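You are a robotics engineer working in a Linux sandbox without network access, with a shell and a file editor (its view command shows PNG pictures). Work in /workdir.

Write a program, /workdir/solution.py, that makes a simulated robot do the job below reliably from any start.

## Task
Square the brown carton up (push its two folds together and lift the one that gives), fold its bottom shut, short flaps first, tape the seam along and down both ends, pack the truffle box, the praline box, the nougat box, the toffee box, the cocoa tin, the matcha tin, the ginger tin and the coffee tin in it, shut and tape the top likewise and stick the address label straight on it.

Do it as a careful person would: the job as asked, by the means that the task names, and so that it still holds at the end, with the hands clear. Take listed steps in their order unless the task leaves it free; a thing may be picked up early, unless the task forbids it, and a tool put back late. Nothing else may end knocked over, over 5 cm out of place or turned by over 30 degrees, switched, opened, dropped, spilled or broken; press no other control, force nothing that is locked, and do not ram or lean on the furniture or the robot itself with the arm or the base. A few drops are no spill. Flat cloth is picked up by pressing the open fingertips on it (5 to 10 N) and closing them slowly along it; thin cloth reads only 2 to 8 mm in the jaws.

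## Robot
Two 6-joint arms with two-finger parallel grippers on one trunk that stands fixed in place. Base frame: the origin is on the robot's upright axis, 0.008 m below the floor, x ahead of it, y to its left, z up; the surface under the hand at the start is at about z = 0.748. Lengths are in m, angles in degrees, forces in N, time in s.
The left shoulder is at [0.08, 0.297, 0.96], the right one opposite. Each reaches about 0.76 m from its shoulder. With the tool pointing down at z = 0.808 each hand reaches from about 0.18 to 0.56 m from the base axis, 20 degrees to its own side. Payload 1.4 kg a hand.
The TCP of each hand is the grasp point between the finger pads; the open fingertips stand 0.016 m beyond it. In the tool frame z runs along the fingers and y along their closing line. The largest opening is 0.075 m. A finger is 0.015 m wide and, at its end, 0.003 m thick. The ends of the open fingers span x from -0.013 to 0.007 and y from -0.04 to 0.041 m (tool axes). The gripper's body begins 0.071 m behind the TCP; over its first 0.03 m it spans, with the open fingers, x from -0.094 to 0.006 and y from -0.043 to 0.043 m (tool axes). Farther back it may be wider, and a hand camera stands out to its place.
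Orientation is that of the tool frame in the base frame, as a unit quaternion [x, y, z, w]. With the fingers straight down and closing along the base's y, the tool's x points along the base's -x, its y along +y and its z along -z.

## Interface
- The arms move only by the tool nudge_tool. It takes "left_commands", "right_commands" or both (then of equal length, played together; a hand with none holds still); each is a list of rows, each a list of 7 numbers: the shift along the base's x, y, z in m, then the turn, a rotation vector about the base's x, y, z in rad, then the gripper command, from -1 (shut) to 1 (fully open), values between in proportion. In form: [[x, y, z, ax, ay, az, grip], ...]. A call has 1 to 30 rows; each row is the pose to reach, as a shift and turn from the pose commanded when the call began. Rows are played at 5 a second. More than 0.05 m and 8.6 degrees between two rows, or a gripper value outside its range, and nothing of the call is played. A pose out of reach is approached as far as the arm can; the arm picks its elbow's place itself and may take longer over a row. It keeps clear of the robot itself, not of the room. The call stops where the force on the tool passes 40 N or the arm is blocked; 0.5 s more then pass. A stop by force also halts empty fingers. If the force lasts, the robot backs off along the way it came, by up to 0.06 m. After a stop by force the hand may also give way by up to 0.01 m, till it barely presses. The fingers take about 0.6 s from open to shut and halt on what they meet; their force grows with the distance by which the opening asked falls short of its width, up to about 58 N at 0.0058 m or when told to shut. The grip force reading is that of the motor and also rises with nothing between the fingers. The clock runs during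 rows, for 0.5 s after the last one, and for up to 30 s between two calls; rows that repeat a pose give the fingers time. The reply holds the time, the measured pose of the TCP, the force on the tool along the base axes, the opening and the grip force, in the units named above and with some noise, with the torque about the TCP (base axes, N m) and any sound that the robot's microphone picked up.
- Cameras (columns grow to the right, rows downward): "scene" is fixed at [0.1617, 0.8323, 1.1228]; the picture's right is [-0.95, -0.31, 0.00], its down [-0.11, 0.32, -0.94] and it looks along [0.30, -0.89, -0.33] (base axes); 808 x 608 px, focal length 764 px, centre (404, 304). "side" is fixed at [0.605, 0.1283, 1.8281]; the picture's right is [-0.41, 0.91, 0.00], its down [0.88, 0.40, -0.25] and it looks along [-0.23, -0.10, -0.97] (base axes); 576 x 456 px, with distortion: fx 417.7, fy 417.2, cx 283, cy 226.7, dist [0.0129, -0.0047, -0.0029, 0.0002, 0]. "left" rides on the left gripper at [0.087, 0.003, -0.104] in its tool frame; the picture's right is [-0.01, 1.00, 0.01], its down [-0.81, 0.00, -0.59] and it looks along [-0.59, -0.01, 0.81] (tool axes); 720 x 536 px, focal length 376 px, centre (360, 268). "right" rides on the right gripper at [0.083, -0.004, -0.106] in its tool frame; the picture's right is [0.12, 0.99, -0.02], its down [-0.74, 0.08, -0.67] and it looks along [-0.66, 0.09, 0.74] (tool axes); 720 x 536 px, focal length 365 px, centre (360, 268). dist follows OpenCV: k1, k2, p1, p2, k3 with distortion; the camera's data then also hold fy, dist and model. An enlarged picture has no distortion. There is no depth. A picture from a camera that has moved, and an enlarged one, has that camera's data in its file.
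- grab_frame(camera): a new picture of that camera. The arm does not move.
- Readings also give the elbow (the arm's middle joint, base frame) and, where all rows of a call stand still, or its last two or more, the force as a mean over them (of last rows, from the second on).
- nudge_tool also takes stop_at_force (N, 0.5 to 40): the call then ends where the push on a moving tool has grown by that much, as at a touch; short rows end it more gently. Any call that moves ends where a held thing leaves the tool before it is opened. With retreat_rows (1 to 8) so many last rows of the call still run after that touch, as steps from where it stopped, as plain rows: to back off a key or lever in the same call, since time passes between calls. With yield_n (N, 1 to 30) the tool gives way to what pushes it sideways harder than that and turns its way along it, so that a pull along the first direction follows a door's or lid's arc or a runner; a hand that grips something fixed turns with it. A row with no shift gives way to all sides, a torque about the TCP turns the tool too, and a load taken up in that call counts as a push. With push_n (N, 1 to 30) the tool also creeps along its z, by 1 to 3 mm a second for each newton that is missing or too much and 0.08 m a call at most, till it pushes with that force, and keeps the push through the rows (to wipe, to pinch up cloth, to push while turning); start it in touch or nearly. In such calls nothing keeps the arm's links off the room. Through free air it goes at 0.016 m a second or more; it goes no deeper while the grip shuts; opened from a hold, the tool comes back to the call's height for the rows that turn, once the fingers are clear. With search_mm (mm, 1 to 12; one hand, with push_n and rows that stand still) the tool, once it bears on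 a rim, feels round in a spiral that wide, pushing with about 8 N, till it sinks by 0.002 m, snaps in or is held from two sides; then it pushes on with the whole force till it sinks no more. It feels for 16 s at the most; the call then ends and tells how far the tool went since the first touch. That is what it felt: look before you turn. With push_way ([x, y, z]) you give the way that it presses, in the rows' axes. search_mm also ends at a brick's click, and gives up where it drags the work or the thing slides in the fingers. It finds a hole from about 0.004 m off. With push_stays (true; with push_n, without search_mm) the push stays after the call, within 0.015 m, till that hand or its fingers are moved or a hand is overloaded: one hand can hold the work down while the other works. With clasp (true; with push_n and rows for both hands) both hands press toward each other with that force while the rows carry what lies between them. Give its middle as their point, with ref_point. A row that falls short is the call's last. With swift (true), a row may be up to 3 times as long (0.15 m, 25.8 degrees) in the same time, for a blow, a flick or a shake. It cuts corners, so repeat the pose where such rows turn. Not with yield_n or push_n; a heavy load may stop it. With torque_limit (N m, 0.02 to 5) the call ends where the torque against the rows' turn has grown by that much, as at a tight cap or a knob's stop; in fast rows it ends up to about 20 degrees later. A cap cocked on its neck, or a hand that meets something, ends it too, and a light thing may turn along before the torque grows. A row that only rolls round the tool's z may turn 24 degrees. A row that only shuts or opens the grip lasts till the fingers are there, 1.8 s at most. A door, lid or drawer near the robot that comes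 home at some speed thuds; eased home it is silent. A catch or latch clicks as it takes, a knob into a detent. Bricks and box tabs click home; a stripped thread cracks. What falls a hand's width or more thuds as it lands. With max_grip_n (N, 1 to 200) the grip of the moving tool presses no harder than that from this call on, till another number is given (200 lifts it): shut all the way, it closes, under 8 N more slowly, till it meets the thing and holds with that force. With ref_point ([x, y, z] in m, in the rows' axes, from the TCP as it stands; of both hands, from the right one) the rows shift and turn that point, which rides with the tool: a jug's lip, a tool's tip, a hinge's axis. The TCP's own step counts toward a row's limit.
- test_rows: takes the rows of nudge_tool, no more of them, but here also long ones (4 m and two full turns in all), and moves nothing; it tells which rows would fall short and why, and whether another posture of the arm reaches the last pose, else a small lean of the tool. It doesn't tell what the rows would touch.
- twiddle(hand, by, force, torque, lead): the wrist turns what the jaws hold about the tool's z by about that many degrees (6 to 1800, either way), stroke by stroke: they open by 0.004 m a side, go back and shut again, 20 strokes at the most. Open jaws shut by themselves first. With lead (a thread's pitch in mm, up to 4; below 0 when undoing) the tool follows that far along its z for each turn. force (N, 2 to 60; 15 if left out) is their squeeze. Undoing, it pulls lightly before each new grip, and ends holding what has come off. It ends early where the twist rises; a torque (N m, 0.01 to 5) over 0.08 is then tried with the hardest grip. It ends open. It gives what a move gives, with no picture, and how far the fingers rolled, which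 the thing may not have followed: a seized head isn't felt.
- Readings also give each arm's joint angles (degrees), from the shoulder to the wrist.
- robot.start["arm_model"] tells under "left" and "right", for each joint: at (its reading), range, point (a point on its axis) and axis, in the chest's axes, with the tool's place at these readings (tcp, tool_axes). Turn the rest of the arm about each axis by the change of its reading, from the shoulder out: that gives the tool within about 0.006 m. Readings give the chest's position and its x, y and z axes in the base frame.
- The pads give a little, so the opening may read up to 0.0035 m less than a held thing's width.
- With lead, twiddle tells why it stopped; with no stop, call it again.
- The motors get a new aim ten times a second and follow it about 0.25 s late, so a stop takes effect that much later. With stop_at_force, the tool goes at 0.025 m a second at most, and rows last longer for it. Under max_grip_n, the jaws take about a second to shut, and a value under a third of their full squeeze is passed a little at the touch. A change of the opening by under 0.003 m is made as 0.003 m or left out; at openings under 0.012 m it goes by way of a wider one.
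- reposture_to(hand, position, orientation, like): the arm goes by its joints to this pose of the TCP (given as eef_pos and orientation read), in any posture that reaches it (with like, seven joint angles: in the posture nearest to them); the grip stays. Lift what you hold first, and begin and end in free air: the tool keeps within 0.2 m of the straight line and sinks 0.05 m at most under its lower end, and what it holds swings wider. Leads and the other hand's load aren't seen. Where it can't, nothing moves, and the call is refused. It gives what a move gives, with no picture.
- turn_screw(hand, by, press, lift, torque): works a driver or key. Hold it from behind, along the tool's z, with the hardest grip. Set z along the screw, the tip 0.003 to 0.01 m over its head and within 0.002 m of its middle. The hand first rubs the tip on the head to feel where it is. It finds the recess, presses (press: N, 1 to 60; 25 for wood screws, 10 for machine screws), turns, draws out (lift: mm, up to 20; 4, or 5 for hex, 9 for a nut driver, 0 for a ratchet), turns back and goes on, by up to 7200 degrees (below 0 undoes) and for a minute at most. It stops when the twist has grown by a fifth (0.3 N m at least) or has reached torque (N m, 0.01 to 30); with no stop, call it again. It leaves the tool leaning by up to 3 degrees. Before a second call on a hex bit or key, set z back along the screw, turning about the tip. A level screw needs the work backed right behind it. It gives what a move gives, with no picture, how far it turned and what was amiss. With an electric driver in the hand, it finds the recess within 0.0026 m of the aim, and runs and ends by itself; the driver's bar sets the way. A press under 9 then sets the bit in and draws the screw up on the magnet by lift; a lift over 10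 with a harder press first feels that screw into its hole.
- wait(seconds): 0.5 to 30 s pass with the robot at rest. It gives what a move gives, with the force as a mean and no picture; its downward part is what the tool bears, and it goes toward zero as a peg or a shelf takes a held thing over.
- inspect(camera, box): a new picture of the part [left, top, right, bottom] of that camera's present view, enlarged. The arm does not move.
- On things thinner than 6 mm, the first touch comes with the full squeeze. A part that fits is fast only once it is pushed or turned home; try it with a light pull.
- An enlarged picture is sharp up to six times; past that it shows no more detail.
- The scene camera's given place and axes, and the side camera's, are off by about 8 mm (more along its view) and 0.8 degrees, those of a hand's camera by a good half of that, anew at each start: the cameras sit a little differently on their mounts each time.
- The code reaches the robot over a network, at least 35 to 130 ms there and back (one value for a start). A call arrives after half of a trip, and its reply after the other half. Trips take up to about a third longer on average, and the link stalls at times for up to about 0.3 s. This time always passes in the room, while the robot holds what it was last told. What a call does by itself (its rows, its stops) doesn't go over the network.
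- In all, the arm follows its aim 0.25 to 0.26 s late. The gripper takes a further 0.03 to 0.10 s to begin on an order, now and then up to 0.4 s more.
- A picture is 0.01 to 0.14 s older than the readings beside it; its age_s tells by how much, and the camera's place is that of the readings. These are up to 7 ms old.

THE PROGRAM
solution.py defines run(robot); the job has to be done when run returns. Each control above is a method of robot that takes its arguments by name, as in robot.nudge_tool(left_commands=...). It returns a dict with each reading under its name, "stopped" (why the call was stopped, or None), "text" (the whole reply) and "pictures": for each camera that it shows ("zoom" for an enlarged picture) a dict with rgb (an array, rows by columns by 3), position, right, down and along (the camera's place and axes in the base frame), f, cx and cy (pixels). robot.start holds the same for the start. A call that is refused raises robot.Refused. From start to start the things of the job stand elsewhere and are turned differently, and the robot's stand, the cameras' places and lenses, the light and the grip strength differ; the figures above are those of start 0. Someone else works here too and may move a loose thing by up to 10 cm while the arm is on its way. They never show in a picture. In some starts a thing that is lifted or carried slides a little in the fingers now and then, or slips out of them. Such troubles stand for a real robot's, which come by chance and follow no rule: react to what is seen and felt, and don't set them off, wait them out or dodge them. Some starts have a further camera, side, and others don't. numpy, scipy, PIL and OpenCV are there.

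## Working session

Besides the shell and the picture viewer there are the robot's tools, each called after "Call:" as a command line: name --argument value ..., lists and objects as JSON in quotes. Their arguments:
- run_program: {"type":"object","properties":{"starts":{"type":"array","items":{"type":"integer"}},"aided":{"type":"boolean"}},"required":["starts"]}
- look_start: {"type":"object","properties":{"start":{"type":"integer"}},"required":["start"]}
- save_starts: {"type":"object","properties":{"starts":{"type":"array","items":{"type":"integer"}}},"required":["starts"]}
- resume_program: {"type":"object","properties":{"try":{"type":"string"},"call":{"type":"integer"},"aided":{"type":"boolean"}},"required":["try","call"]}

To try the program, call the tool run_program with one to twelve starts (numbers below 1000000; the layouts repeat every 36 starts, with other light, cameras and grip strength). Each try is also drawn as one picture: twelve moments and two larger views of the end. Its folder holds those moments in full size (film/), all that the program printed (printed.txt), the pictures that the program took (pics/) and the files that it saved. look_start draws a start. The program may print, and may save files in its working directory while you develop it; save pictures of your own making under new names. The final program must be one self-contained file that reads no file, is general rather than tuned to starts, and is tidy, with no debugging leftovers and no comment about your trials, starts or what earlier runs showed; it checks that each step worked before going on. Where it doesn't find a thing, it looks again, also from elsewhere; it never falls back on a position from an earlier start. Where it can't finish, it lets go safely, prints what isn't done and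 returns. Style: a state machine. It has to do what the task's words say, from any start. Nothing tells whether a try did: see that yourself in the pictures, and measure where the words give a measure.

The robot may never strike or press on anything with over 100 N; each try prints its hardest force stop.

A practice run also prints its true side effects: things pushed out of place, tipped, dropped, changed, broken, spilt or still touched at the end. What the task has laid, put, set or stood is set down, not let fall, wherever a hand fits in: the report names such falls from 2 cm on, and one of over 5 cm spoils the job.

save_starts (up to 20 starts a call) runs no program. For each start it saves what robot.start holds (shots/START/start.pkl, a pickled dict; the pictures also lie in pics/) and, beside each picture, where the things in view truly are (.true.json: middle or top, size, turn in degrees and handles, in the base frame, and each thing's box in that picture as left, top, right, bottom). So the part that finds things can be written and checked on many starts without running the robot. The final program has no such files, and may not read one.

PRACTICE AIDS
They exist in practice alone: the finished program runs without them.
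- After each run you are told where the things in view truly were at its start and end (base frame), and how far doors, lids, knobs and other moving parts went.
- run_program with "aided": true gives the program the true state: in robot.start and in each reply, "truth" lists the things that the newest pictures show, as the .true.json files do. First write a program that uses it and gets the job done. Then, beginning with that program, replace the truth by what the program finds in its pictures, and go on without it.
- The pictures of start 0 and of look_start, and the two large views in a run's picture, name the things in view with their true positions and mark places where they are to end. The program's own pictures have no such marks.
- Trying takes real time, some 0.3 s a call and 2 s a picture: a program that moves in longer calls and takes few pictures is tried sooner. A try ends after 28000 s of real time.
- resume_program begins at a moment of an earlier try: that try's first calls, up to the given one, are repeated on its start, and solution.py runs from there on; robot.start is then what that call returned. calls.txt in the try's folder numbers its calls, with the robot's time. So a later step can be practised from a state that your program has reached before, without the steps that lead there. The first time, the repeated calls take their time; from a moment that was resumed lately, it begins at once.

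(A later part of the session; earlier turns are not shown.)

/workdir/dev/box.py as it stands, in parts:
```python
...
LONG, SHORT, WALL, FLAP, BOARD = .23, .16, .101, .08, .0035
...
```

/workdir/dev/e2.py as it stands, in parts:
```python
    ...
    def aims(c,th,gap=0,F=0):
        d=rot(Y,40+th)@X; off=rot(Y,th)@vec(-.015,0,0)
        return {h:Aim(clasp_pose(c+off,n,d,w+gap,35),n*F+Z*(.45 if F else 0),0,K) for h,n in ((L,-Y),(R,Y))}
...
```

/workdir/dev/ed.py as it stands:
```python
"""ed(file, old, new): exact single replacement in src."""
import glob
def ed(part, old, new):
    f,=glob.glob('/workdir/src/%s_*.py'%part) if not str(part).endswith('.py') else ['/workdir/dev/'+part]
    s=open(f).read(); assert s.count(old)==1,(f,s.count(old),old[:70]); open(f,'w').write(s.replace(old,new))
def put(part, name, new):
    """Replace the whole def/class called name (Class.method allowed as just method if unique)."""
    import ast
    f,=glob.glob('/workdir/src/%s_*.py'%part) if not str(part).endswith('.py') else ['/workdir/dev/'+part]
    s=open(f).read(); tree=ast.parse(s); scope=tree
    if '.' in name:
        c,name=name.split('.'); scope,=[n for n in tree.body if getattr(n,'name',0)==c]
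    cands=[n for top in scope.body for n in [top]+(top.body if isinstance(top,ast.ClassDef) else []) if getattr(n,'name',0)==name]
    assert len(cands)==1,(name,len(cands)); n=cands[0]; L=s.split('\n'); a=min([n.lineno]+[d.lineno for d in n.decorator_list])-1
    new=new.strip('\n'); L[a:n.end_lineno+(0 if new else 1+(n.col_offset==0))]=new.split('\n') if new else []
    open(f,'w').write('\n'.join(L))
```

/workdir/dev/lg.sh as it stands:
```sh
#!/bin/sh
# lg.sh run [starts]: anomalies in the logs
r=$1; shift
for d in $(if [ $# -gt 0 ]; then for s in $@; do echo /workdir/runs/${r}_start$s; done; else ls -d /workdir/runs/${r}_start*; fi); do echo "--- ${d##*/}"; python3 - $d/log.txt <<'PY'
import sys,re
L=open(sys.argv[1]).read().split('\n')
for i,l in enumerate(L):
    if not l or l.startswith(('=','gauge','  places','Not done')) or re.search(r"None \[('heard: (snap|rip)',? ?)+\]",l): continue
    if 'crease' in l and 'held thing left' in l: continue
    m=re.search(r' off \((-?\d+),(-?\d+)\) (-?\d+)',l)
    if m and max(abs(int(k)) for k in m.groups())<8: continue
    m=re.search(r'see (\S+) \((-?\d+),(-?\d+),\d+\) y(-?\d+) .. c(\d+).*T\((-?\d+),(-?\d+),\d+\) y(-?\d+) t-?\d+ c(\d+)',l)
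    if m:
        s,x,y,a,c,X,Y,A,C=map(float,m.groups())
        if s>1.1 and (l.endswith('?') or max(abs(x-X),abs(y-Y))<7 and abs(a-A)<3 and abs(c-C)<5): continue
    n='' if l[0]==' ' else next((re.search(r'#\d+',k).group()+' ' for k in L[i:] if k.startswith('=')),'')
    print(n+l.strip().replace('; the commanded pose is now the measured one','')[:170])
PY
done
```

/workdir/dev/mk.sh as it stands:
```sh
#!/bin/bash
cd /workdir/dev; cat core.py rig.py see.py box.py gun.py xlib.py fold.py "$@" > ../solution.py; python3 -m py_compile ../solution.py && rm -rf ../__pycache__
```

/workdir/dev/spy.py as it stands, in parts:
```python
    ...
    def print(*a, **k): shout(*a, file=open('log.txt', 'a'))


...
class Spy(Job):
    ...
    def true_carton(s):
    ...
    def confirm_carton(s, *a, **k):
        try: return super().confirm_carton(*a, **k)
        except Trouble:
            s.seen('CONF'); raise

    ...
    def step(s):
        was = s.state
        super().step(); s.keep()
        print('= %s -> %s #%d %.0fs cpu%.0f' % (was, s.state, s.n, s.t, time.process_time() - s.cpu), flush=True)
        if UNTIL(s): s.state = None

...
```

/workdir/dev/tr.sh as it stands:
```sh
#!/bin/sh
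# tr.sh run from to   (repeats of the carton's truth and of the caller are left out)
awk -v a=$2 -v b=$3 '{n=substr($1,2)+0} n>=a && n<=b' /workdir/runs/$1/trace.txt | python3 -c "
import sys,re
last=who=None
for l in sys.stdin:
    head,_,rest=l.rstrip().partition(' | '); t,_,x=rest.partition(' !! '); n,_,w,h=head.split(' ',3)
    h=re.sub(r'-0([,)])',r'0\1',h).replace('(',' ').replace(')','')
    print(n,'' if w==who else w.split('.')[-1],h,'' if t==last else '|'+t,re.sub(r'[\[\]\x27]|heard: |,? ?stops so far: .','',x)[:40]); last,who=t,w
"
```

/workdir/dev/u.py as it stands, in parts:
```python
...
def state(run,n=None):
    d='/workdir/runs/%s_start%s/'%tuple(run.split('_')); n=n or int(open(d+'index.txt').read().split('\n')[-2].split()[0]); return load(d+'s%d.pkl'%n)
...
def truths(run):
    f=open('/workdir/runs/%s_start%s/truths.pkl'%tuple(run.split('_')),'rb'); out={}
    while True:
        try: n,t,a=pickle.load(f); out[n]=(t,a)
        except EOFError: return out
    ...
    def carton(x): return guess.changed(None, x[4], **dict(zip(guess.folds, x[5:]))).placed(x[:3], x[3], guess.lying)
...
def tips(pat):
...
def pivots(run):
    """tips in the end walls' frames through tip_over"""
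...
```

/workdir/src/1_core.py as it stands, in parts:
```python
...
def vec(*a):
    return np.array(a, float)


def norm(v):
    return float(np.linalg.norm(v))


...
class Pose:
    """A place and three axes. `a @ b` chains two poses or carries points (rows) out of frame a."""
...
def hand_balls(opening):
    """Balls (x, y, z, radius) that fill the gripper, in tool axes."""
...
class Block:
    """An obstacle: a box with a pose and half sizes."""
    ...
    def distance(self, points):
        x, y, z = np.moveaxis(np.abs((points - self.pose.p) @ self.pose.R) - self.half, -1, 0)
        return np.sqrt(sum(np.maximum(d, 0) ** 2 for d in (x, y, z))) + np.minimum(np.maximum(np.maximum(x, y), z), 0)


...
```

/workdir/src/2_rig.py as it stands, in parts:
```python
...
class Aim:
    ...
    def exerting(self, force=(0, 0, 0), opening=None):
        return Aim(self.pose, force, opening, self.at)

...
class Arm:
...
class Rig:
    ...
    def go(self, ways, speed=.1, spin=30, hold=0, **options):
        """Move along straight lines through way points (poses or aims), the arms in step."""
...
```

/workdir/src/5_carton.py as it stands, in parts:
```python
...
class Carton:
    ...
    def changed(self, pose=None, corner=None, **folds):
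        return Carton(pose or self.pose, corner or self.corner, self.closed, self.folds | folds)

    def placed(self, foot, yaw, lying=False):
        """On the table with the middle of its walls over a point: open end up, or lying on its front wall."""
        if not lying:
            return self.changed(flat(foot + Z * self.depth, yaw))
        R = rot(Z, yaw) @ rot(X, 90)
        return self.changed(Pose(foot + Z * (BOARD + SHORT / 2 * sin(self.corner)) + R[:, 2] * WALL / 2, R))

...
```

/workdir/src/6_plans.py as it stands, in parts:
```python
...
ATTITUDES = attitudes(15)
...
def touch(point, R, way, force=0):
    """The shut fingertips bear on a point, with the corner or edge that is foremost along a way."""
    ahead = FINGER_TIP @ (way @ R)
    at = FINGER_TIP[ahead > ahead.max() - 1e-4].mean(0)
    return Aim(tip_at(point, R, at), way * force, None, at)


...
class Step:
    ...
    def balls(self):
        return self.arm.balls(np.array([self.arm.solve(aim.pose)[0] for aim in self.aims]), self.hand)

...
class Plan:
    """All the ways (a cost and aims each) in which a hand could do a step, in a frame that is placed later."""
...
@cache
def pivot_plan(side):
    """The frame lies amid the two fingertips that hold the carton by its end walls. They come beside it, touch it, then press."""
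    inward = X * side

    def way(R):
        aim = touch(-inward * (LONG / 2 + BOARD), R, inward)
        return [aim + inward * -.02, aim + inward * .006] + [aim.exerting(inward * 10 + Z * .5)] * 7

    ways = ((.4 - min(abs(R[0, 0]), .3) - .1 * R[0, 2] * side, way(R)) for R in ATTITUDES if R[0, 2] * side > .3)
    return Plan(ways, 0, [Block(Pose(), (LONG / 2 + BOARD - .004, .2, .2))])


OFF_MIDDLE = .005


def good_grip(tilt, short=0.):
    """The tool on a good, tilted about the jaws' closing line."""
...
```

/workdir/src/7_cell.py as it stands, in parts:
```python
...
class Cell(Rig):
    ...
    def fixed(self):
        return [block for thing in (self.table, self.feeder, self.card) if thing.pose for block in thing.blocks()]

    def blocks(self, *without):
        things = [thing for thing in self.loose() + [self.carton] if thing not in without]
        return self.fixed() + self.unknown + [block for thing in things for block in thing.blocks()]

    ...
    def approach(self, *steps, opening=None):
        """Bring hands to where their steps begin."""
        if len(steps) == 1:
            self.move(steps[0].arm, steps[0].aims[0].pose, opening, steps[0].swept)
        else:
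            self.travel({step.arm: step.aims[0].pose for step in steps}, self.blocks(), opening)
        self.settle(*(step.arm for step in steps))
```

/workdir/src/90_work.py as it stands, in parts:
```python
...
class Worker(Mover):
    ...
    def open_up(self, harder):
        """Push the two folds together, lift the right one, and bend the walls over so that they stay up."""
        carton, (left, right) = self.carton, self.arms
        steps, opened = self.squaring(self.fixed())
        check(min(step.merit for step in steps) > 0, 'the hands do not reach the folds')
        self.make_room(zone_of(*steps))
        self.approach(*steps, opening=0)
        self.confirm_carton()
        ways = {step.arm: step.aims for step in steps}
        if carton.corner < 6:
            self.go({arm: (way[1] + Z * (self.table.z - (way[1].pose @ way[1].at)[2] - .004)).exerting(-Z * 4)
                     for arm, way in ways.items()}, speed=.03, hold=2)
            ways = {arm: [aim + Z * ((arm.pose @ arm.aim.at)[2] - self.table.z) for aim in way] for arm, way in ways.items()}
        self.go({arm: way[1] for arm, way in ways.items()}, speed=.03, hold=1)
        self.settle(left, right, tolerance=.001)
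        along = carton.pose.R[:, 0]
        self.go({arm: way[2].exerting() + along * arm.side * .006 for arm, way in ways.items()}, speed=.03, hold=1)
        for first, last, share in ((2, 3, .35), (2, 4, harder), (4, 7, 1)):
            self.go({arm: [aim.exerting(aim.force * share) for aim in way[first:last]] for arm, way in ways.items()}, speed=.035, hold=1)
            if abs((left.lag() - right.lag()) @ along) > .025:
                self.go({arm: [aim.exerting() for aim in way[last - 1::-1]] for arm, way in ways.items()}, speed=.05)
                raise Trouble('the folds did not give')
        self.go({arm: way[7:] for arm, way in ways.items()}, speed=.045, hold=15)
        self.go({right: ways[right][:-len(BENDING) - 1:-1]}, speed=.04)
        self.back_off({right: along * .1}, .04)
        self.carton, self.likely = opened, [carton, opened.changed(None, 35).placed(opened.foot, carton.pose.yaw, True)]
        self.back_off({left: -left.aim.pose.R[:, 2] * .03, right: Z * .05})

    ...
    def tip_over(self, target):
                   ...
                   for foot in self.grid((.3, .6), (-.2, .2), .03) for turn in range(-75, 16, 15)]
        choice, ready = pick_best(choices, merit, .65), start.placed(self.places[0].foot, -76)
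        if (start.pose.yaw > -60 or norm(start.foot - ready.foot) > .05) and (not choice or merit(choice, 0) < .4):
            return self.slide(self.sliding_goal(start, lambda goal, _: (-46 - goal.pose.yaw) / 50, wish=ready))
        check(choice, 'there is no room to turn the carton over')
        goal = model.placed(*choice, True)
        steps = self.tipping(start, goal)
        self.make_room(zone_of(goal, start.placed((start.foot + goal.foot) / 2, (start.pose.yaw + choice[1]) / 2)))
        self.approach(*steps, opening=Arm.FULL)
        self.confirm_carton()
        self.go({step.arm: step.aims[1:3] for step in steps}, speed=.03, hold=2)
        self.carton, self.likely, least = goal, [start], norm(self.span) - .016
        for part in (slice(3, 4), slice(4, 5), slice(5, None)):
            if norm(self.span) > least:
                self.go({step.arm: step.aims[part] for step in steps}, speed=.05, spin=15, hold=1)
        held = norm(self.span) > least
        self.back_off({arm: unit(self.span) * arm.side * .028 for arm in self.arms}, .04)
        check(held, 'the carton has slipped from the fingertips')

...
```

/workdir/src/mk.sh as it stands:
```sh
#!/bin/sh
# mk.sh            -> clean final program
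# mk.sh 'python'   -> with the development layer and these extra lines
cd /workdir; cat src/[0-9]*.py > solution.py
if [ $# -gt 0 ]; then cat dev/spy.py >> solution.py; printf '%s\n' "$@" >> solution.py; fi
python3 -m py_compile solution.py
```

```bash
cd /workdir; dev/q <<'E'
from ed import *
put(6,'pivot_plan','''@cache
def pivot_plan(side):
    """The frame lies amid the two fingertips that hold the carton by its end walls. They come beside it, touch it, then press.

    They bear on a corner, for the carton to swing about, but not on their narrow edges, which are slippery.
    """
    inward = X * side

    def way(R):
        aim = touch(-inward * (LONG / 2 + BOARD), R, inward)
        return [aim + inward * -.02, aim + inward * .006] + [aim.exerting(inward * 9 + Z * .5)] * 7

    ways = ((max(abs(abs(R[0, 0]) - .3) - .05, 0) * 2 + .1 - .1 * R[0, 2] * side, way(R))
            for R in ATTITUDES if R[0, 2] * side > .3 and abs(R[0, 0]) < max(abs(R[0, 1]) * .85, .35))
    return Plan(ways, 0, [Block(Pose(), (LONG / 2, .2, .2))])
''')
ed(90,"""        self.approach(*steps, opening=Arm.FULL)
        self.confirm_carton()
        self.go({step.arm: step.aims[1:3]""","""        self.approach(*steps, opening=0)
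        self.confirm_carton()
        self.go({step.arm: step.aims[1:3]""")
E
grep -c "^@cache" src/6_plans.py; grep -A1 "^@cache" src/6_plans.py | grep -c "^def"; src/mk.sh "RESUME='105_start4[46]'" "def UNTIL(job): return job.state in ('pack',) or sum(job.failures.values())>2"; dev/lg.sh 105 | grep -v "bare 0\|slip" | cut -c1-150 | head -120
```

```text
17
17
--- 105_start36
!! 906 slide.back_off None ['stopped in row 6 (right hand): the held thing left the tool; the commanded pose is now the']
#1021 see 1.07 (433,-159,53) y-53 UP c90 f90/90/90/90 | T(431,-159,52) y-52 t90 c88 f91/91/90/90?
The carton is packed, taped and labelled.
--- 105_start40
#119 square: the folds did not give
!! 1010 slide.back_off None ['stopped in row 6 (right hand): the held thing left the tool; the commanded pose is now the']
#1018 see 1.10 (491,-74,54) y-44 UP c90 f90/90/89/91 | T(488,-69,53) y-43 t90 c88 f101/93/90/90?
The carton is packed, taped and labelled.
--- 105_start41
#67 prepare: something lies where the praline box is to go
#92 MOVED ginger tin by (78,15,-1)
!! 168 carry_toward.unpinch out of reach ["right hand out of reach, approached as far as the arm can: row 1 (row 1: the arm can't tak"]
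!! 844 slide.back_off None ['stopped in row 6 (right hand): the held thing left the tool; the commanded pose is now the']
!! 929 slide.back_off None ['stopped in row 5 (right hand): the held thing left the tool; the commanded pose is now the']
!! 987 slide.back_off None ['stopped in row 7 (right hand): the held thing left the tool; the commanded pose is now the']
The carton is packed, taped and labelled.
--- 105_start42
#390 cocoa tin off (9,-1) 0
!! 454 pinch.nip None ['stopped in row 6 (right hand): the held thing left the tool; the commanded pose is now the']
!! 840 slide.back_off None ['stopped in row 6 (right hand): the held thing left the tool; the commanded pose is now the']
#961 see 1.08 (478,-130,53) y-44 UP c90 f90/90/90/89 | T(475,-129,52) y-44 t90 c88 f96/96/90/90
The carton is packed, taped and labelled.
--- 105_start43
!! 311 roll_tape.float_roller out of reach ['right hand out of reach, approached as far as the arm can: row 7 (row 7: the arm would mee']
#311 tape: the gun was stopped: out of reach
#344 bare 2 facing 0.53
#344 The tape is missing in places.
!! 581 stow.shove None ['the left forearm leant on something, up to 4 N']
#1001 see 1.09 (500,-138,53) y-48 UP c90 f90/90/88/90 | T(496,-135,53) y-48 t90 c88 f95/94/90/90?
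The carton is packed, taped and labelled.
--- 105_start44
#61 truffle box off (8,-4) -0
#434 see 1.06 (398,-136,55) y-48 UP c90 f-2/1/2/1 | T(402,-140,131) y-48 t90 c88 f-0/91/90/90?
#461 see 0.71 (366,110,54) y-87 UP c90 f1/1/-4/2 | T(365,42,118) y-177 t92 c88 f90/90/-4/90?
#461 set_up: the carton is not to be made out
#476 see 0.72 (366,109,54) y-87 UP c90 f1/1/-4/2 | T(365,42,118) y-177 t92 c88 f90/90/-4/90?
#476 take_stock: the carton is not to be made out
#491 see 0.71 (366,109,54) y-87 UP c90 f1/1/-4/2 | T(365,42,118) y-177 t92 c88 f90/90/-4/90?
#491 take_stock: the carton is not to be made out
#506 see 0.71 (366,110,54) y-87 UP c90 f1/1/-5/3 | T(365,42,118) y-177 t92 c88 f90/90/-4/90?
#506 take_stock: the carton is not to be made out
#521 see 0.72 (366,109,54) y-87 UP c90 f1/1/-5/1 | T(365,42,118) y-177 t92 c88 f90/90/-4/90?
#521 take_stock: the carton is not to be made out
#536 see 0.71 (366,110,54) y-87 UP c90 f1/1/-5/3 | T(365,42,118) y-177 t92 c88 f90/90/-4/90?
#536 take_stock: the carton is not to be made out
#551 see 0.71 (366,110,54) y-87 UP c90 f1/1/-4/3 | T(365,42,118) y-177 t92 c88 f90/90/-4/90?
#551 take_stock: the carton is not to be made out
#557 tape gun off (9,3) -0
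--- 105_start46
#276 tape: the tape gun slid in the jaws
#467 see 0.81 (403,-62,54) y-1 UP c90 f1/3/-3/1 | T(402,-85,125) y2 t88 c88 f1/1/1/-1?
#467 turn_over: the carton is not to be made out
#482 see 0.81 (408,-72,54) y2 UP c90 f1/3/-0/-1 | T(402,-85,125) y2 t88 c88 f1/1/1/-1?
#482 take_stock: the carton is not to be made out
#497 see 0.82 (373,-92,54) y-88 UP c90 f-4/1/4/-6 | T(402,-85,125) y2 t88 c88 f1/1/1/-1?
#497 take_stock: the carton is not to be made out
#512 see 0.80 (403,-64,54) y-0 UP c90 f-0/3/-2/1 | T(402,-85,125) y2 t88 c88 f1/1/1/-1?
#512 take_stock: the carton is not to be made out
#527 see 0.81 (366,-93,54) y-92 UP c90 f0/0/4/-2 | T(402,-85,125) y2 t88 c88 f1/1/1/-1?
#527 take_stock: the carton is not to be made out
#542 see 0.81 (404,-64,54) y0 UP c90 f-1/3/-0/0 | T(402,-85,125) y2 t88 c88 f1/1/1/-1?
#542 take_stock: the carton is not to be made out
#557 see 0.84 (369,-93,54) y-91 UP c90 f-1/0/3/-3 | T(402,-85,125) y2 t88 c88 f1/1/1/-1?
#557 take_stock: the carton is not to be made out
#572 see 0.81 (400,-70,54) y-2 UP c90 f-1/2/-1/1 | T(402,-85,125) y2 t88 c88 f1/1/1/-1?
#572 return_gun: the carton is not to be made out
--- 105_start47
#84 see 1.07 (442,14,79) y-59 LY c70 f0/-2/-1/-0 | T(442,17,79) y-59 t0 c70 f0/0/0/0
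#307 gather: the coffee tin was not where it had been
#372 gather: the left hand does not reach [0.695 0.059 0.767]
#454 see 1.05 (458,-123,84) y-76 LY c90 f-0/2/0/2 | T(482,-133,148) y-76 t180 c88 f-0/-0/1/1?
#548 pack: the praline box has shifted
#555 see 1.07 (432,53,54) y-120 UP c90 f-1/3/-2/3 | T(429,53,52) y-121 t90 c88 f-0/-0/-2/2?
#730 see 1.10 (429,51,54) y-120 UP c90 f2/1/-2/1 | T(429,53,52) y-121 t90 c88 f-0/-0/-2/0?
#770 CONF 1.11 (494,-117,54) y-42 UP c90 f64/0/-3/1 | T(488,-124,52) y-44 t90 c88 f69/-0/-2/0?
#770 fold: the carton has shifted
#985 see 1.06 (492,-128,53) y-45 UP c90 f90/90/88/90 | T(487,-126,52) y-45 t90 c88 f94/92/90/90?
The carton is packed, taped and labelled.
--- 105_start48
!! 428 pinch.nip None ['stopped in row 6 (right hand): the held thing left the tool; the commanded pose is now the']
!! 581 lift.back_off stopped in row 6 (left hand): the held thing left the tool ['stopped in row 6 (left hand): the held thing left the tool; the comm
#605 MOVED coffee tin by (-15,3,1)
!! 947 slide.back_off None ['stopped in row 5 (left hand): the held thing left the tool; the commanded pose is now the ']
#951 see 1.09 (492,-103,54) y-48 UP c90 f90/90/88/90 | T(493,-104,52) y-48 t90 c88 f91/92/90/90?
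The carton is packed, taped and labelled.
--- 105_start49
!! 52 lift.back_off stopped in row 6 (left hand): the held thing left the tool ['stopped in row 6 (left hand): the held thing left the tool; the comma
#382 gather: the ginger tin was not where it had been
#444 gather: the hand does not get down to the nougat box
#622 pack: something lies where the truffle box is to go
The carton is packed, taped and labelled.
--- 105_start52
#400 pack: the praline box was not where it had been
#417 MOVED cocoa tin by (-5,-9,0)
#920 see 1.09 (496,-120,54) y-44 UP c90 f90/90/90/90 | T(492,-118,52) y-45 t90 c88 f95/93/90/90
!! 935 slide.back_off None ['stopped in row 7 (right hand): the held thing left the tool; the commanded pose is now the']
#941 see 1.07 (460,-41,53) y-44 UP c90 f90/90/88/89 | T(459,-40,53) y-44 t90 c88 f95/93/90/90?
The carton is packed, taped and labelled.
--- 105_start53
!! 131 pinch.nip None ['stopped in row 6 (left hand): the held thing left the tool; the commanded pose is now the ']
!! 310 bend.settle out of reach ['left hand out of reach, approached as far as the arm can: row 1 (row 1: the arm would meet', 'the left forearm leant
!! 315 fold_long.bend out of reach ['left hand out of reach, approached as far as the arm can: row 2 (row 2: the arm would meet']
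!! 317 fold_long.bend None ['the left forearm leant on something, up to 4 N']
#415 cocoa tin off (9,-1) 0
!! 534 stow.shove None ['the left forearm leant on something, up to 4 N']
#946 see 1.08 (498,-131,54) y-46 UP c90 f90/90/89/90 | T(497,-127,52) y-45 t90 c88 f93/95/90/90
#950 see 1.09 (498,-131,54) y-46 UP c90 f90/90/89/90 | T(497,-127,52) y-45 t90 c88 f93/95/90/90
#969 see 1.06 (430,-74,53) y-46 UP c90 f90/90/88/90 | T(430,-68,52) y-46 t90 c88 f93/95/90/90
The carton is packed, taped and labelled.
```

Call:
resume_program --try "105_start46" --call 446 --aided true

```text
start 46: the program ran to its end; ended at 783 s after 35 calls; force stops 0; side effects: none; picture: runs/113_start46/film.png
truly, at the start (base frame, m): brown carton middle [0.46, 0.055, 0.749], turned -106.0 degrees; truffle box middle [0.579, 0.232, 0.765], turned -113.0 degrees; brown carton inside top [0.417, 0.067, 0.831], turned -106.0 degrees; praline box middle [0.667, 0.122, 0.765], turned 25.0 degrees; nougat box middle [0.604, 0.381, 0.765], turned 164.0 degrees; toffee box middle [0.453, 0.398, 0.765], turned -33.0 degrees; cocoa tin middle [0.467, 0.235, 0.766], turned 67.0 degrees; matcha tin middle [0.664, 0.214, 0.766], turned 126.0 degrees; ginger tin middle [0.639, -0.02, 0.766], turned 118.0 degrees; coffee tin middle [0.536, 0.469, 0.766], turned -29.0 degrees; address label middle [0.586, -0.502, 0.822], turned -94.0 degrees; brown carton back bottom flap middle [0.328, -0.073, 0.759], turned to 0.0 degrees (shut 90.0, open 0.0); brown carton front bottom flap middle [0.373, 0.081, 0.749], turned to 0.0 degrees (shut 90.0, open 0.0); brown carton back wall middle [0.415, -0.099, 0.759], turned to 178.0 degrees (shut 90.0, open 0.0); brown carton left bottom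 flap middle [0.386, 0.113, 0.756], turned to 0.0 degrees (shut 90.0, open 0.0); brown carton left wall middle [0.47, 0.089, 0.756], turned to 2.0 degrees (shut 90.0, open 0.0)
truly, at the end (base frame, m): brown carton middle [0.347, 0.083, 0.8], turned 60.0 degrees; truffle box middle [0.579, 0.232, 0.765], turned -113.0 degrees; brown carton inside top [0.418, 0.042, 0.755], turned 60.0 degrees; praline box middle [0.521, 0.349, 0.765], turned 37.0 degrees; nougat box middle [0.432, 0.32, 0.765], turned 94.0 degrees; toffee box middle [0.453, 0.398, 0.765], turned -33.0 degrees; cocoa tin middle [0.374, 0.482, 0.766], turned 102.0 degrees; matcha tin middle [0.447, 0.51, 0.766], turned 153.0 degrees; ginger tin middle [0.359, 0.358, 0.766], turned 133.0 degrees; coffee tin middle [0.536, 0.469, 0.766], turned -29.0 degrees; address label middle [0.586, -0.502, 0.822], turned -94.0 degrees; brown carton left top flap middle [0.362, -0.057, 0.887], turned to -1.0 degrees (shut 90.0, open 0.0); brown carton back top flap middle [0.492, 0.008, 0.891], turned to 0.3 degrees (shut 90.0, open 0.0); brown carton front top flap middle [0.348, 0.083, 0.891], turned to 1.1 degrees (shut 90.0, open 0.0); brown carton left wall middle [0.362, -0.056, 0.8], turned to 87.6 degrees (shut 90.0, open 0.0); brown carton right top flap middle [0.478, 0.146, 0.887], turned to 0.6 degrees (shut 90.0, open 0.0)
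truly, parts that move: brown carton back bottom flap turns from 90 (shut) to 0 (open) degrees: 0 at the start, 0 to 90.2 on the way, 90.2 at the end; brown carton front bottom flap turns from 90 (shut) to 0 (open) degrees: 0 at the start, 0 to 0 on the way, 0 at the end; brown carton back wall turns from 90 (shut) to 0 (open) degrees: 178 at the start, 92.4 to 178 on the way, 92.4 at the end; brown carton left bottom flap turns from 90 (shut) to 0 (open) degrees: 0 at the start, 0 to 90 on the way, 90 at the end; brown carton left wall turns from 90 (shut) to 0 (open) degrees: 2 at the start, 2 to 87.6 on the way, 87.6 at the end; brown carton right bottom flap turns from 90 (shut) to 0 (open) degrees: 90.9 at the start, 90.9 to 90.9 on the way, 90.9 at the end; brown carton right wall turns from 90 (shut) to 0 (open) degrees: 87.6 at the start, 87.6 to 87.6 on the way, 87.6 at the end; brown carton right top flap turns from 90 (shut) to 0 (open) degrees: 0.6 at the start, 0.6 to 0.6 on the way, 0.6 at the end
resumed 105_start46 441
done 3 {('tape', 2, 0): 1} 476
```

```bash
cd /workdir; dev/q <<'E'
from u import *
for r in ('113_46',): pivots(r); print()
tips('113')
E
grep -v "^=" runs/113_start46/log.txt
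```

```text
453 t90  (-57,12) e(-2,-5,3) F(-2,6,-1)  (-56,8) e(-3,6,2) F(2,-6,-0)
454 t13  (-63,16) e(-2,-4,2) F(-2,7,-4)  (-55,11) e(-4,7,-0) F(-0,-4,-2)
455 t13  (-63,14) e(-3,-2,3) F(-4,8,-1)  (-55,11) e(-7,10,0) F(1,-4,-0)
456 t1  (-62,14) e(0,-6,10) F(-4,9,3)  (-56,13) e(-1,7,6) F(3,-7,-1)

113_46 (-2,-5,3) (-3,6,2)  n[-.26 -.01 .96] u[-.92 -.3 -.25] n[.25 .67 .7 ] u[-.53 .7 -.48] 1.20 (455,-129,83) y-74 LY
  #447 see 1.22 (430,-126,130) y-75 UP c86 f90/90/89/89 | T(430,-126,132) y-75 t90 c88 f90/91/90/90?
  #461 see 1.20 (455,-129,83) y-74 LY c90 f-0/3/5/1 | T(457,-131,84) y-74 t0 c88 f-1/1/-1/1?
  #476 see 1.19 (414,51,54) y-119 UP c90 f-3/4/3/-0 | T(414,49,53) y-120 t90 c88 f-1/1/1/0
Not done: packing the goods, folding its top, taping its top, sticking the label on, putting the tape gun back.
```

```bash
cd /workdir; sed -n 158,346p src/90_work.py
```

```text
    # folding

    def keep_down(self, end, side):
        """One hand keeps a short flap down. Returns the other hand's step that bends a long flap over it."""
        carton, arm, blocks = self.carton, getattr(self, end), self.surroundings()
        plans = {arm: keeping_plan(end, side), self.other(arm): edge_plan(side, round(carton.folds[side]))}

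        def beginning_with(first):
            step, second = plans[first].best(first, carton.pose, blocks), self.other(first)
            swept = Step(1, first, step.aims[:7], hand_balls(Arm.FULL)).swept if step.aims else None
            return {first: step, second: plans[second].best(second, carton.pose, blocks, swept)}

        steps = max(map(beginning_with, self.arms), key=lambda steps: min(step.merit for step in steps.values()))
        check(min(step.merit for step in steps.values()) > 0, f'the hands cannot keep the {end} flap down')
        self.approach(steps[arm], opening=0)
        self.go({arm: steps[arm].aims[1]}, speed=.04, hold=1)
        check(norm(arm.lag()) < .018, f'the hand does not get down to the {end} flap')
        self.settle(arm, tolerance=.003, tries=2)
        arm.busy = True
        return steps[self.other(arm)]

    def bend(self, side, proud=None):
        """Press a flap down by its free edge, over a short one that may stand proud."""
        carton = self.carton
        step = self.keep_down(proud, side) if proud else self.either(edge_plan(side, round(carton.folds[side])), carton)
        check(step.merit > 0, f'the hands cannot get at the {side} flap')
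        arm, other, outward = step.arm, self.other(step.arm), carton.hinge(side)[0].R[:, 0]
        self.approach(step, opening=0)
        thought, seen = (state.flap(side, state.folds[side]) @ (Z * FLAP) for state in (carton, self.confirm_carton(arm)))
        above, first, *way = (aim + outward * np.clip((seen - thought) @ outward, -.008, .008) for aim in step.aims)
        self.go({arm: [above, first.exerting(-Z * 2)]}, speed=.03, hold=1)
        check(arm.lag()[2] < .012, f'the fingertips miss the {side} flap')
        self.carton, self.likely = carton.changed(**{side: 65 if side in ENDS else 45}), [carton]
        for i, aim in enumerate(way):
            lag = arm.lag()
            if not (-.018 if i < len(way) - 3 else -.03) < lag[2] < .026:
                self.carton, self.likely = carton.changed(**{side: 33}), [carton, self.carton]
                break
            if other.busy and i == len(way) - 4:
                self.stand_back(other)
            lag[2] *= i > 2
            arm.urge(.8 * lag)
            self.go({arm: aim}, speed=.05, hold=1)
        arm.relax()
        other.busy = False
        self.go({arm: [arm.aim.exerting(), arm.aim.exerting() + Z * (above.pose.p[2] - arm.aim.pose.p[2])]}, speed=.045)

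    def stand_back(self, arm):
        """Take one hand away while the other stays at its work."""
        other = self.other(arm)
        self.back_off({arm: Z * .025})
        arm.busy, other.busy = False, True
        self.move(arm, raised(arm, arm.side * 35))
        other.busy = False

    def crease(self, side, opening):
        """Squeeze a short flap against its wall, so that it stays down. Returns how far the jaws closed."""
        step = self.either(squeeze_plan(side), self.carton)
        check(step.merit > 0, f'the hands cannot get at the {side} flap')
        arm, aims = step.arm, step.aims
        self.approach(step, opening=Arm.FULL)
        self.confirm_carton()
        self.go({arm: aims[1:3]}, speed=.05, hold=1)
        check(norm(arm.lag()) < .02, f'the jaws do not get over the {side} wall')
        for width in (.05, .03, opening, opening):
            self.go({arm: aims[3].exerting(opening=width)}, hold=3, max_grip_n=200)
        reached = arm.width
        self.go({arm: [aim.exerting(opening=Arm.FULL) for aim in aims[2::-1]]}, speed=.035)
        self.carton = self.carton.changed(**{side: 93 if reached < PROUD else 78})
        return reached

    # taping

    def press_roller(self, x, z, pitch, force):
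        """Roll the gun to a point of the seam, pressing. The left hand pushes back against it."""
        left, right = self.arms
        aim = rolling(right.grip, x, z, pitch, force).within(self.carton.pose)
        backing, inward = left.aim.exerting(Z * left.aim.force[2] - aim.force * (.5, .5, 0)), unit(aim.force)
        right.urge(inward * (right.shift @ inward) * -.6)
        for _ in range(3):
            stopped, lag = self.go({right: aim, left: backing}, speed=.04, hold=1), right.lag()
            astray = lag - inward * (lag @ inward)
            check(not stopped and abs(lag @ inward) < .025 and norm(astray) < .035, 'the roller left its course')
            right.urge(astray * .5)
            if norm(astray) < .012:
                return
        raise Trouble('the roller is stuck')

    def float_roller(self, pitch, *points):
        """Lead the roller through points close to the carton."""
        arm = self.right
        aims = [rolling(arm.grip, x, z, pitch).within(self.carton.pose) for x, z in points]
        stopped = self.go({arm: aims, self.left: self.left.aim.exerting(Z * self.left.aim.force[2])}, speed=.04, hold=1)
        check(not stopped, f'the gun was stopped: {stopped}')
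        for _ in range(4):
            if norm(arm.lag()) < .003:
                return
            arm.urge(arm.lag())
            self.play({arm: [arm.aim] * 2})
        check(norm(arm.lag()) < .008, 'the roller does not get round the edge')

    def shut_flaps(self, step):
        """The left hand comes down astride the gap between the long flaps and holds them shut."""
        carton, arm = self.carton, self.left
        gap = carton.pose.R[:, 1] * FLAP / 2 * (sin(carton.folds['front']) - sin(carton.folds['back']))
        aims = [aim + gap * share for aim, share in zip(step.aims, (1, 1, .5, 0, 0, 0))]
        self.approach(Step(1, arm, aims, step.hand), opening=Arm.FULL)
        self.confirm_carton()
        self.go({arm: aims[1:]}, speed=.04, hold=2)
        check(arm.lag()[2] > -.012, 'the long flaps do not shut')
        self.carton, self.likely = carton.changed(**SHUT), [carton]
        shut = self.confirm_carton(within=.02)
        check(min(shut.folds[side] for side in SIDES) > 75, 'a long flap is not held down')
        self.carton = shut.changed(**SHUT)

    def check_gun(self, within):
        """See that the gun lies in the jaws as it did before it was lifted. A nose that has sagged a little is allowed for."""
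        arm = self.right
        check(arm.width > Gun.WIDTHS[0], 'the tape gun slipped from the jaws')
        slip = arm.grip.R @ (self.see_roller() - self.roller)
        if -.016 < slip[2] < -.005:
            arm.grip = Pose(arm.grip.p, rot(Y, math.degrees(slip[2] / (Gun.ROLLER - arm.grip.p)[0])) @ arm.grip.R)
            slip[2] = 0
        reach = min(arm.reach(rolling(arm.grip, *point).within(self.carton.pose).pose) for point in TAPING)
        check(norm(slip) < within and reach > 0, 'the tape gun slid in the jaws')

    def roll_tape(self, within):
        """With the gun in the right hand: hold the long flaps shut and tape up one end, along the seam and down the other."""
        carton, (left, right), wide, high = self.carton, self.arms, AT_WALL + .005, ON_TOP + .004
        hold, steady = self.holding(carton, right.grip)
        check(min(hold.merit, steady.merit) > 0, 'the left hand cannot hold the flaps down')
        self.move(right, rolling(right.grip, *TAPING[0]).within(carton.pose).pose)
        self.check_gun(within)
        right.busy, self.heard = True, []
        self.shut_flaps(hold)
        self.float_roller(10, (wide, -TAB))
        for z in (-TAB, -.042, -.025, -.008):
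            self.press_roller(AT_WALL, z, 10, -X * 5.5)
        check('rip' in self.heard, 'the tape does not run')
        self.float_roller(6, (wide, -.008), (wide, .01), (.122, high), (.104, high))
        for point in ((.104, ON_TOP, 6), TAPING[3]):
            self.press_roller(*point, -Z * 6)
        self.back_off({left: Z * .03})
        self.dab(steady.aims[0].within(self.carton.pose @ carton.pose.inv()), 18)
        for point in (*TAPING[4:6], (-.08, ON_TOP, -42), TAPING[6]):
            self.press_roller(*point, -Z * 6)
        self.go({left: left.aim.exerting(-Z * 9)})
        self.float_roller(-55, (-.1, high), (-.122, high), (-wide, .012))
        self.float_roller(-55, (-wide, -.01))
        self.go({left: left.aim.exerting(-Z * 18)})
        for z in (-.01, -.026, -.042, -TAB):
            self.press_roller(-AT_WALL, z, -55, X * 6)
        self.cut_tape()
        self.back_off({left: Z * .03})
        self.move(left, raised(left, 45))
        self.back_off({right: Z * .08})
        right.busy = False

    def cut_tape(self):
        """Tip the gun onto its blade till the tape has parted, and draw it away."""
        (left, right), self.heard = self.arms, []
        for pitch, force in ((-47, 5), (-41, 6), (-40, 8), (-39, 10), (-38, 11)):
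            if 'snap' not in self.heard:
                self.press_roller(-AT_WALL, -TAB, pitch, X * force)
        right.relax()
        self.go({right: rolling(right.grip, -AT_WALL - .03, -TAB, -40).within(self.carton.pose),
                 left: left.aim.exerting(Z * left.aim.force[2])}, speed=.04, hold=1)

    def bare_spots(self):
        """At how many places of its course the tape is seen to be missing. The right hand looks round the far end for that."""
        carton, arm, end = self.carton, self.right, self.carton.hinge('right')[0]
        self.aim_camera(arm, end.p, lambda q: .06 * norm(q - arm.q) - unit(end.inv() @ arm.chain.pose(q) @ self.mounts[arm].p)[0])
        views, bare = [view for view in self.views if view.arm] + [self.look(arm)], 0
        for point, normal, least in [(vec(x, 0, BOARD), Z, .17) for x in np.linspace(-.09, .09, 5)] + [
                (vec(side * (LONG / 2 + BOARD), 0, z), X * side, least) for side, least in ((1, .09), (-1, .2)) for z in (-.018, -.036)]:
            points, contrasts = carton.pose @ (point + np.outer((-.048, -.043, -.038, -.01, 0, .01, .038, .043, .048), Y)), []
            for view in views:
                pixels = view.project(points)
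                if unit(view.pose.p - points[4]) @ carton.pose.R @ normal > .35 and view.shows(points, pixels).all():
                    before, middle, behind = np.log(view.colours(pixels).reshape(3, 3, 3).mean(1) + .035)
                    contrasts.append(min(norm(middle - card) for card in (before, behind, (before + behind) / 2)))
            bare += max(contrasts, default=1) < least
        return bare

    def dab(self, aim, force):
        """The left fingertips come down on a point and press."""
        self.travel({self.left: aim.pose + Z * .015}, self.blocks(), 0, .012)
        self.settle(self.left)
        self.go({self.left: [aim.exerting(-Z * 2), aim.exerting(-Z * force)]}, speed=.04, hold=2)
```

```bash
cd /workdir; grep -h "would meet\|leant" runs/105_start*/trace.txt | sed 's/.*!!//' | cut -c1-420; dev/tr.sh 105_start43 298 316; dev/tr.sh 105_start53 306 319
```

```text
 out of reach ['right hand out of reach, approached as far as the arm can: row 7 (row 7: the arm would meet the other arm; short by 0.007 m and 0.0 degrees)']
  ['the left forearm leant on something, up to 4 N']
 out of reach ['left hand out of reach, approached as far as the arm can: row 1 (row 1: the arm would meet the other arm; short by 0.004 m and 1.0 degrees)', 'the left forearm leant on something, up to 5 N']
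 out of reach ['left hand out of reach, approached as far as the arm can: row 2 (row 2: the arm would meet the other arm; short by 0.009 m and 1.0 degrees)']
  ['the left forearm leant on something, up to 4 N']
  ['the left forearm leant on something, up to 4 N']
#298 float_roller r 524,-208,198 e 1,-1,-2 F 4,-1,-4 w22 l 399,-70,182 e -1,1,-2 F 0,0,13 w50 |T(452,-130,132) y-48 t90 c88 f94/90/90/90? 
#299 press_roller r 523,-209,195 e 1,-2,-1 F 2,-1,4 w22 l 399,-70,182 e -1,1,-2 F 0,0,13 w50 |T(452,-131,132) y-48 t90 c88 f94/90/90/90?  rip
#300  r 502,-181,195 e 9,-7,-1 F 3,-1,4 w22 l 399,-70,182 e -1,1,-2 F 0,0,14 w50   rip
#301 back_off l 402,-72,213 e 2,-1,-2 F -2,2,-2 w50  
#302 travel l 470,-65,205 e -3,-1,-3 F 2,-2,0 w0  
#303 settle l 472,-64,206 e -2,0,-2 F 0,0,-1 w0  
#304  l 474,-65,210 e 1,-1,2 F 0,0,0 w0  
#305 dab l 467,-54,178 e -2,6,-6 F 0,0,17 w0  
#306 press_roller r 452,-132,195 e 0,-2,-1 F 1,0,2 w22 l 467,-55,178 e -2,6,-6 F -1,-1,16 w0   rip, rip
#307  r 414,-92,195 e -5,1,-1 F 1,0,2 w22 l 467,-55,178 e -2,6,-6 F -2,0,15 w0   rip
#308  r 394,-69,195 e -4,2,-1 F 0,-1,1 w22 l 467,-55,178 e -2,6,-6 F 0,0,17 w0   rip
#309  r 382,-54,194 e -2,2,-2 F 0,-1,2 w22 l 467,-55,178 e -2,6,-6 F 0,-1,17 w0   rip
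#310 roll_tape l 468,-56,182 e -1,4,-3 F -3,1,7 w0  
#311 float_roller r 293,76,331 e 0,0,0 F 1,-1,-3 w22 l 472,-60,190 e 0,0,0 F -2,1,7 w0  out of reach right hand out of reach, ap
#314 draw_back l 475,-63,198 e 2,-3,8 F 0,0,0 w20 r 293,77,333 e 1,1,1 F 0,1,-4 w22  
#315  l 469,-45,243 e 0,-1,-7 F 0,1,-1 w20 |T(452,-130,132) y-47 t90 c88 f94/90/90/90? 
#316  r 293,78,379 e 0,2,-2 F 1,0,-5 w22  
#306 keep_down r 491,-144,180 e 5,1,3 F 3,0,3 w0 |T(418,-124,132) y-40 t89 c88 f92/90/40/0 
#307 settle r 487,-143,177 e 1,1,0 F 1,0,2 w0 |T(414,-125,131) y-41 t90 c88 f92/90/41/0? 
#309 travel l 370,-134,263 e 1,3,0 F -2,8,-4 w0  
#310 settle l 370,-134,263 e 0,0,0 F 0,2,-2 w0  out of reach left hand out of reach, app
#315 bend l 371,-133,263 e 0,0,0 F 0,5,-1 w0  out of reach left hand out of reach, app
#317  l 367,-124,226 e -4,11,-17 F 1,0,5 w0 |T(411,-129,131) y-39 t90 c88 f92/90/59/0?  the left forearm leant on something, up
#318 back_off r 482,-144,197 e -4,1,-5 F -7,-1,-3 w0  
#319 travel r 291,-455,236 e 2,0,0 F 0,0,-1 w0  
```

```bash
cd /workdir; cat >> dev/u.py <<'E'
def nearest(run,n,k=3):
    T=truths(run); ns=[int(l.split()[0]) for l in open('/workdir/runs/%s_start%s/index.txt'%tuple(run.split('_')))]; job=state(run,max(m for m in ns if m<=n))
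    B=[a.chain.balls(x[0],hand_balls(x[1])) for a,x in zip(job.arms,T[n][1])]
    d=np.linalg.norm(B[0][0][0][:,None]-B[1][0][0],axis=2)-B[0][1][:,None]-B[1][1]
    print(run,n,'arms',[(int(i),int(j),round(d[i,j]*1e3)) for i,j in zip(*np.unravel_index(np.argsort(d.ravel())[:k],d.shape))],[np.degrees(x[0]).round().astype(int).tolist() for x in T[n][1]])
    job.truth=T[n][0]; m,yaw,_,corner,folds,_=job.true_carton(); c=job.carton.changed(**folds).placed(vec(*m[:2],job.table.z),yaw,job.carton.lying)
    for a,(C,r) in zip(job.arms,B):
        g=np.array([b.distance(C[0,:12])-r[:12] for b in c.blocks()+job.fixed()]); i,j=np.unravel_index(g.argmin(),g.shape); print('  ',a.name,'block',i,'ball',j,round(g.min()*1e3))
    return job,B
E
dev/q <<'E'
from u import *
for run,n in (('105_43',309),('105_43',311),('105_53',309),('105_53',310),('105_53',317),('105_43',581),('105_53',534)): nearest(run,n)
print(len(hand_balls(0)))
E
dev/tr.sh 105_start43 578 584;  dev/tr.sh 105_start53 531 536; sed -n 398,495p src/90_work.py
```

```text
105_43 309 arms [(8, 31, 55), (6, 13, 62), (7, 31, 62)] [[29, 34, 87, 12, 51, 0], [75, -2, 116, 0, 140, -35]]
   left block 7 ball 10 146
   right block 8 ball 0 219
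105_43 311 arms [(8, 31, 55), (4, 30, 55), (9, 31, 57)] [[29, 34, 87, 12, 50, 0], [80, 4, 113, -1, 146, -36]]
   left block 7 ball 10 149
   right block 8 ball 0 220
105_53 309 arms [(10, 9, 40), (10, 8, 41), (10, 4, 53)] [[61, 38, 51, 62, 100, -71], [8, 36, 69, 68, 45, -69]]
   left block 5 ball 10 173
   right block 7 ball 10 83
105_53 310 arms [(10, 9, 39), (10, 8, 41), (10, 4, 53)] [[61, 38, 51, 63, 100, -71], [8, 36, 69, 68, 45, -69]]
   left block 5 ball 10 173
   right block 7 ball 10 83
105_53 317 arms [(10, 8, 46), (10, 9, 49), (10, 4, 51)] [[61, 38, 58, 60, 100, -71], [8, 36, 69, 68, 45, -69]]
   left block 5 ball 10 160
   right block 7 ball 10 84
105_43 581 arms [(46, 0, 341), (46, 1, 356), (50, 0, 372)] [[31, 47, 83, 55, 101, 91], [-35, 9, 90, 81, 90, 0]]
   left block 7 ball 10 3
   right block 8 ball 0 212
105_53 534 arms [(46, 0, 331), (46, 1, 345), (50, 0, 362)] [[31, 45, 84, 55, 101, 91], [-35, 10, 90, 81, 90, 0]]
   left block 7 ball 10 2
   right block 8 ball 0 247
39
#578 jaws l 416,79,59 e 1,-2,-1 F -5,3,0 w38 |T(418,49,53) y-121 t90 c88 f-1/0/1/0? 
#579 thread l 448,60,61 e -1,-2,1 F 2,-1,0 w17  
#580  l 448,62,31 e 0,0,1 F 0,0,0 w0  
#581 shove l 414,83,33 e 13,-6,3 F -2,1,1 w0   the left forearm leant on something, up
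#582  l 423,74,32 e -1,-1,2 F 0,0,0 w0  
#583 thread l 420,77,73 e 1,-1,-2 F 1,-1,-1 w0  
#584  l 422,78,120 e -1,2,-5 F 1,-1,0 w0 |T(418,49,53) y-121 t90 c88 f-1/0/1/1? 
#531 jaws l 410,79,58 e 2,0,-3 F -2,1,0 w39 |T(413,47,52) y-119 t90 c88 f-0/-0/1/0 
#532 thread l 440,60,59 e -1,-1,-2 F -6,3,0 w18 |T(413,47,52) y-119 t90 c88 f-0/-0/1/-0 
#533  l 442,59,29 e 1,-2,-1 F -3,2,1 w0  
#534 shove l 412,79,31 e 18,-9,1 F 4,-2,-1 w0   the left forearm leant on something, up
#535  l 415,76,31 e -2,2,1 F -2,1,0 w0  
#536 thread l 412,78,73 e 0,0,-3 F 3,-1,0 w0  
    # packing

    def enter(self, place, tilt, opening=None):
        """Bring the left hand over a place in the carton. Returns its aims, for the long walls as they are seen from there."""
        step = self.packing(self.carton, place, tilt)
        check(step.merit > 0, 'the hand does not get into the carton')
        self.approach(step, opening=opening)
        across, shift = self.carton.pose.R[:, 1], self.confirm_carton(self.left).pose.p - self.carton.pose.p
        return [aim + across * (shift @ across) for aim in step.aims]

    def thread(self, aims):
        """Lead the left hand through aims one by one, making up for what it strays sideways."""
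        for aim in aims:
            self.go({self.left: aim}, speed=.07, hold=1)
            self.left.urge(self.left.lag() * (.6, .6, 0))

    def stow(self, good, place, tilt):
        """Put a good in its place in the carton."""
        arm = self.left
        self.take_good(good, self.picking(good, tilt, OFF_MIDDLE))
        self.lift(arm)
        aims = self.enter(place, tilt)
        check(arm.width > good.WIDTHS[0], f'the {good.name} slipped from the jaws')
        self.thread(aims[:5])
        if arm.lag()[2] < -.01:
            self.blocked[place] += 1
            if self.blocked[place] < 3:
                self.thread(aims[3::-1])
                raise Trouble(f'something lies where the {good.name} is to go')
        else:
            self.go({arm: aims[5] + Z * (.004 + arm.lag()[2])}, speed=.04, hold=2)
        self.release(arm, arm.width + .009)
        good.packed = True
        self.thread(aims[6:7])
        self.shove(aims)

    def shove(self, aims):
        """Push a box that the hand is over against the long wall, and leave the carton."""
        if aims[7:]:
            above, beside, pushed = aims[7:]
            self.jaws(self.left, 0)
            self.thread([above, beside])
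            self.go({self.left: pushed}, speed=.04, hold=1)
            self.left.relax()
            self.go({self.left: pushed.toward(beside, .5)}, speed=.06)
        self.thread(aims[3::-1])

    # labelling

    def labelling(self, carton, least=0.):
        """A merit; the steps that take the label, lay it on a long flap and hold it there; its place on the carton and in the jaws."""
        blocks, best, (left, right) = self.surroundings(), (least,), self.arms
        for skew, turn in product(range(-60, 31, 10), (1, -1)):
            grip = label_grip(skew * turn, turn)
            if right.held and angle(grip.R, right.grip.R) > 1:
                continue
            take = label_plan(skew * turn, turn, False).best(right, self.feeder.pose + Z * Feeder.HEIGHT, blocks + carton.blocks())
            worth = min(take.merit * 1.4, 1) * (1.6 - abs(skew) / 200)
            for place in (flat((0, y, BOARD), yaw) for y, yaw in product((-.04, .04), (180, 0)) if worth > 0):
                lay = label_plan(skew * turn, turn, True).best(right, carton.pose @ place, blocks + carton.blocks(SIDES), None, best[0] / worth)
                if lay.merit > 0:
                    hold = dab_plan(tuple((place @ (X * .035))[:2].round(3))).best(left, carton.pose, blocks, lay.swept)
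                    if worth * min(lay.merit, hold.merit) > best[0]:
                        best = worth * min(lay.merit, hold.merit), take, lay, hold, place, grip
        return best

    def take_label(self, step):
        arm = self.right
        self.aim_camera(arm, self.feeder.pose.p + Z * Feeder.HEIGHT, lambda q: norm(q - arm.solve(step.aims[0].pose)[0]))
        slip = self.confirm(self.feeder, arm)
        near, there, bent, *off = (aim.within(slip) for aim in step.aims)
        self.approach(Step(1, arm, [near, there], step.hand), opening=.036)
        self.go({arm: there}, speed=.04, hold=1)
        check(norm(arm.lag()) < .008, 'the jaws do not get onto the label')
        self.settle(arm, tries=2)
        self.nip(arm, bent)
        self.go({arm: off}, speed=.04, hold=1)

    def stick_label(self, take, lay, hold, place, grip):
        """Take the label from its feeder, lay it on the carton and press it down."""
        left, right = self.arms
        if not right.held:
            self.take_label(take)
            right.held, right.grip = Label('label'), grip
        self.move(right, lay.aims[0].pose + Z * .02)
        self.go({right: lay.aims[0]}, speed=.04, hold=1)
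        self.settle(right)
        self.go({right: lay.aims[1:-3]}, speed=.03, hold=1)
        right.held, right.busy = None, True
        self.dab(hold.aims[0], 6)
        self.jaws(right, .012, hold=3)
        self.go({right: lay.aims[-3:]}, speed=.03)
        self.stand_back(right)
        for along in (.018, 0, -.018, -.038):
            self.back_off({left: Z * .025})
            press = dab_plan(tuple((place @ (X * along))[:2].round(3))).best(left, self.carton.pose, self.surroundings())
            check(press.merit > 0, 'the hand cannot press the label down')
            self.dab(press.aims[0], 6)
```

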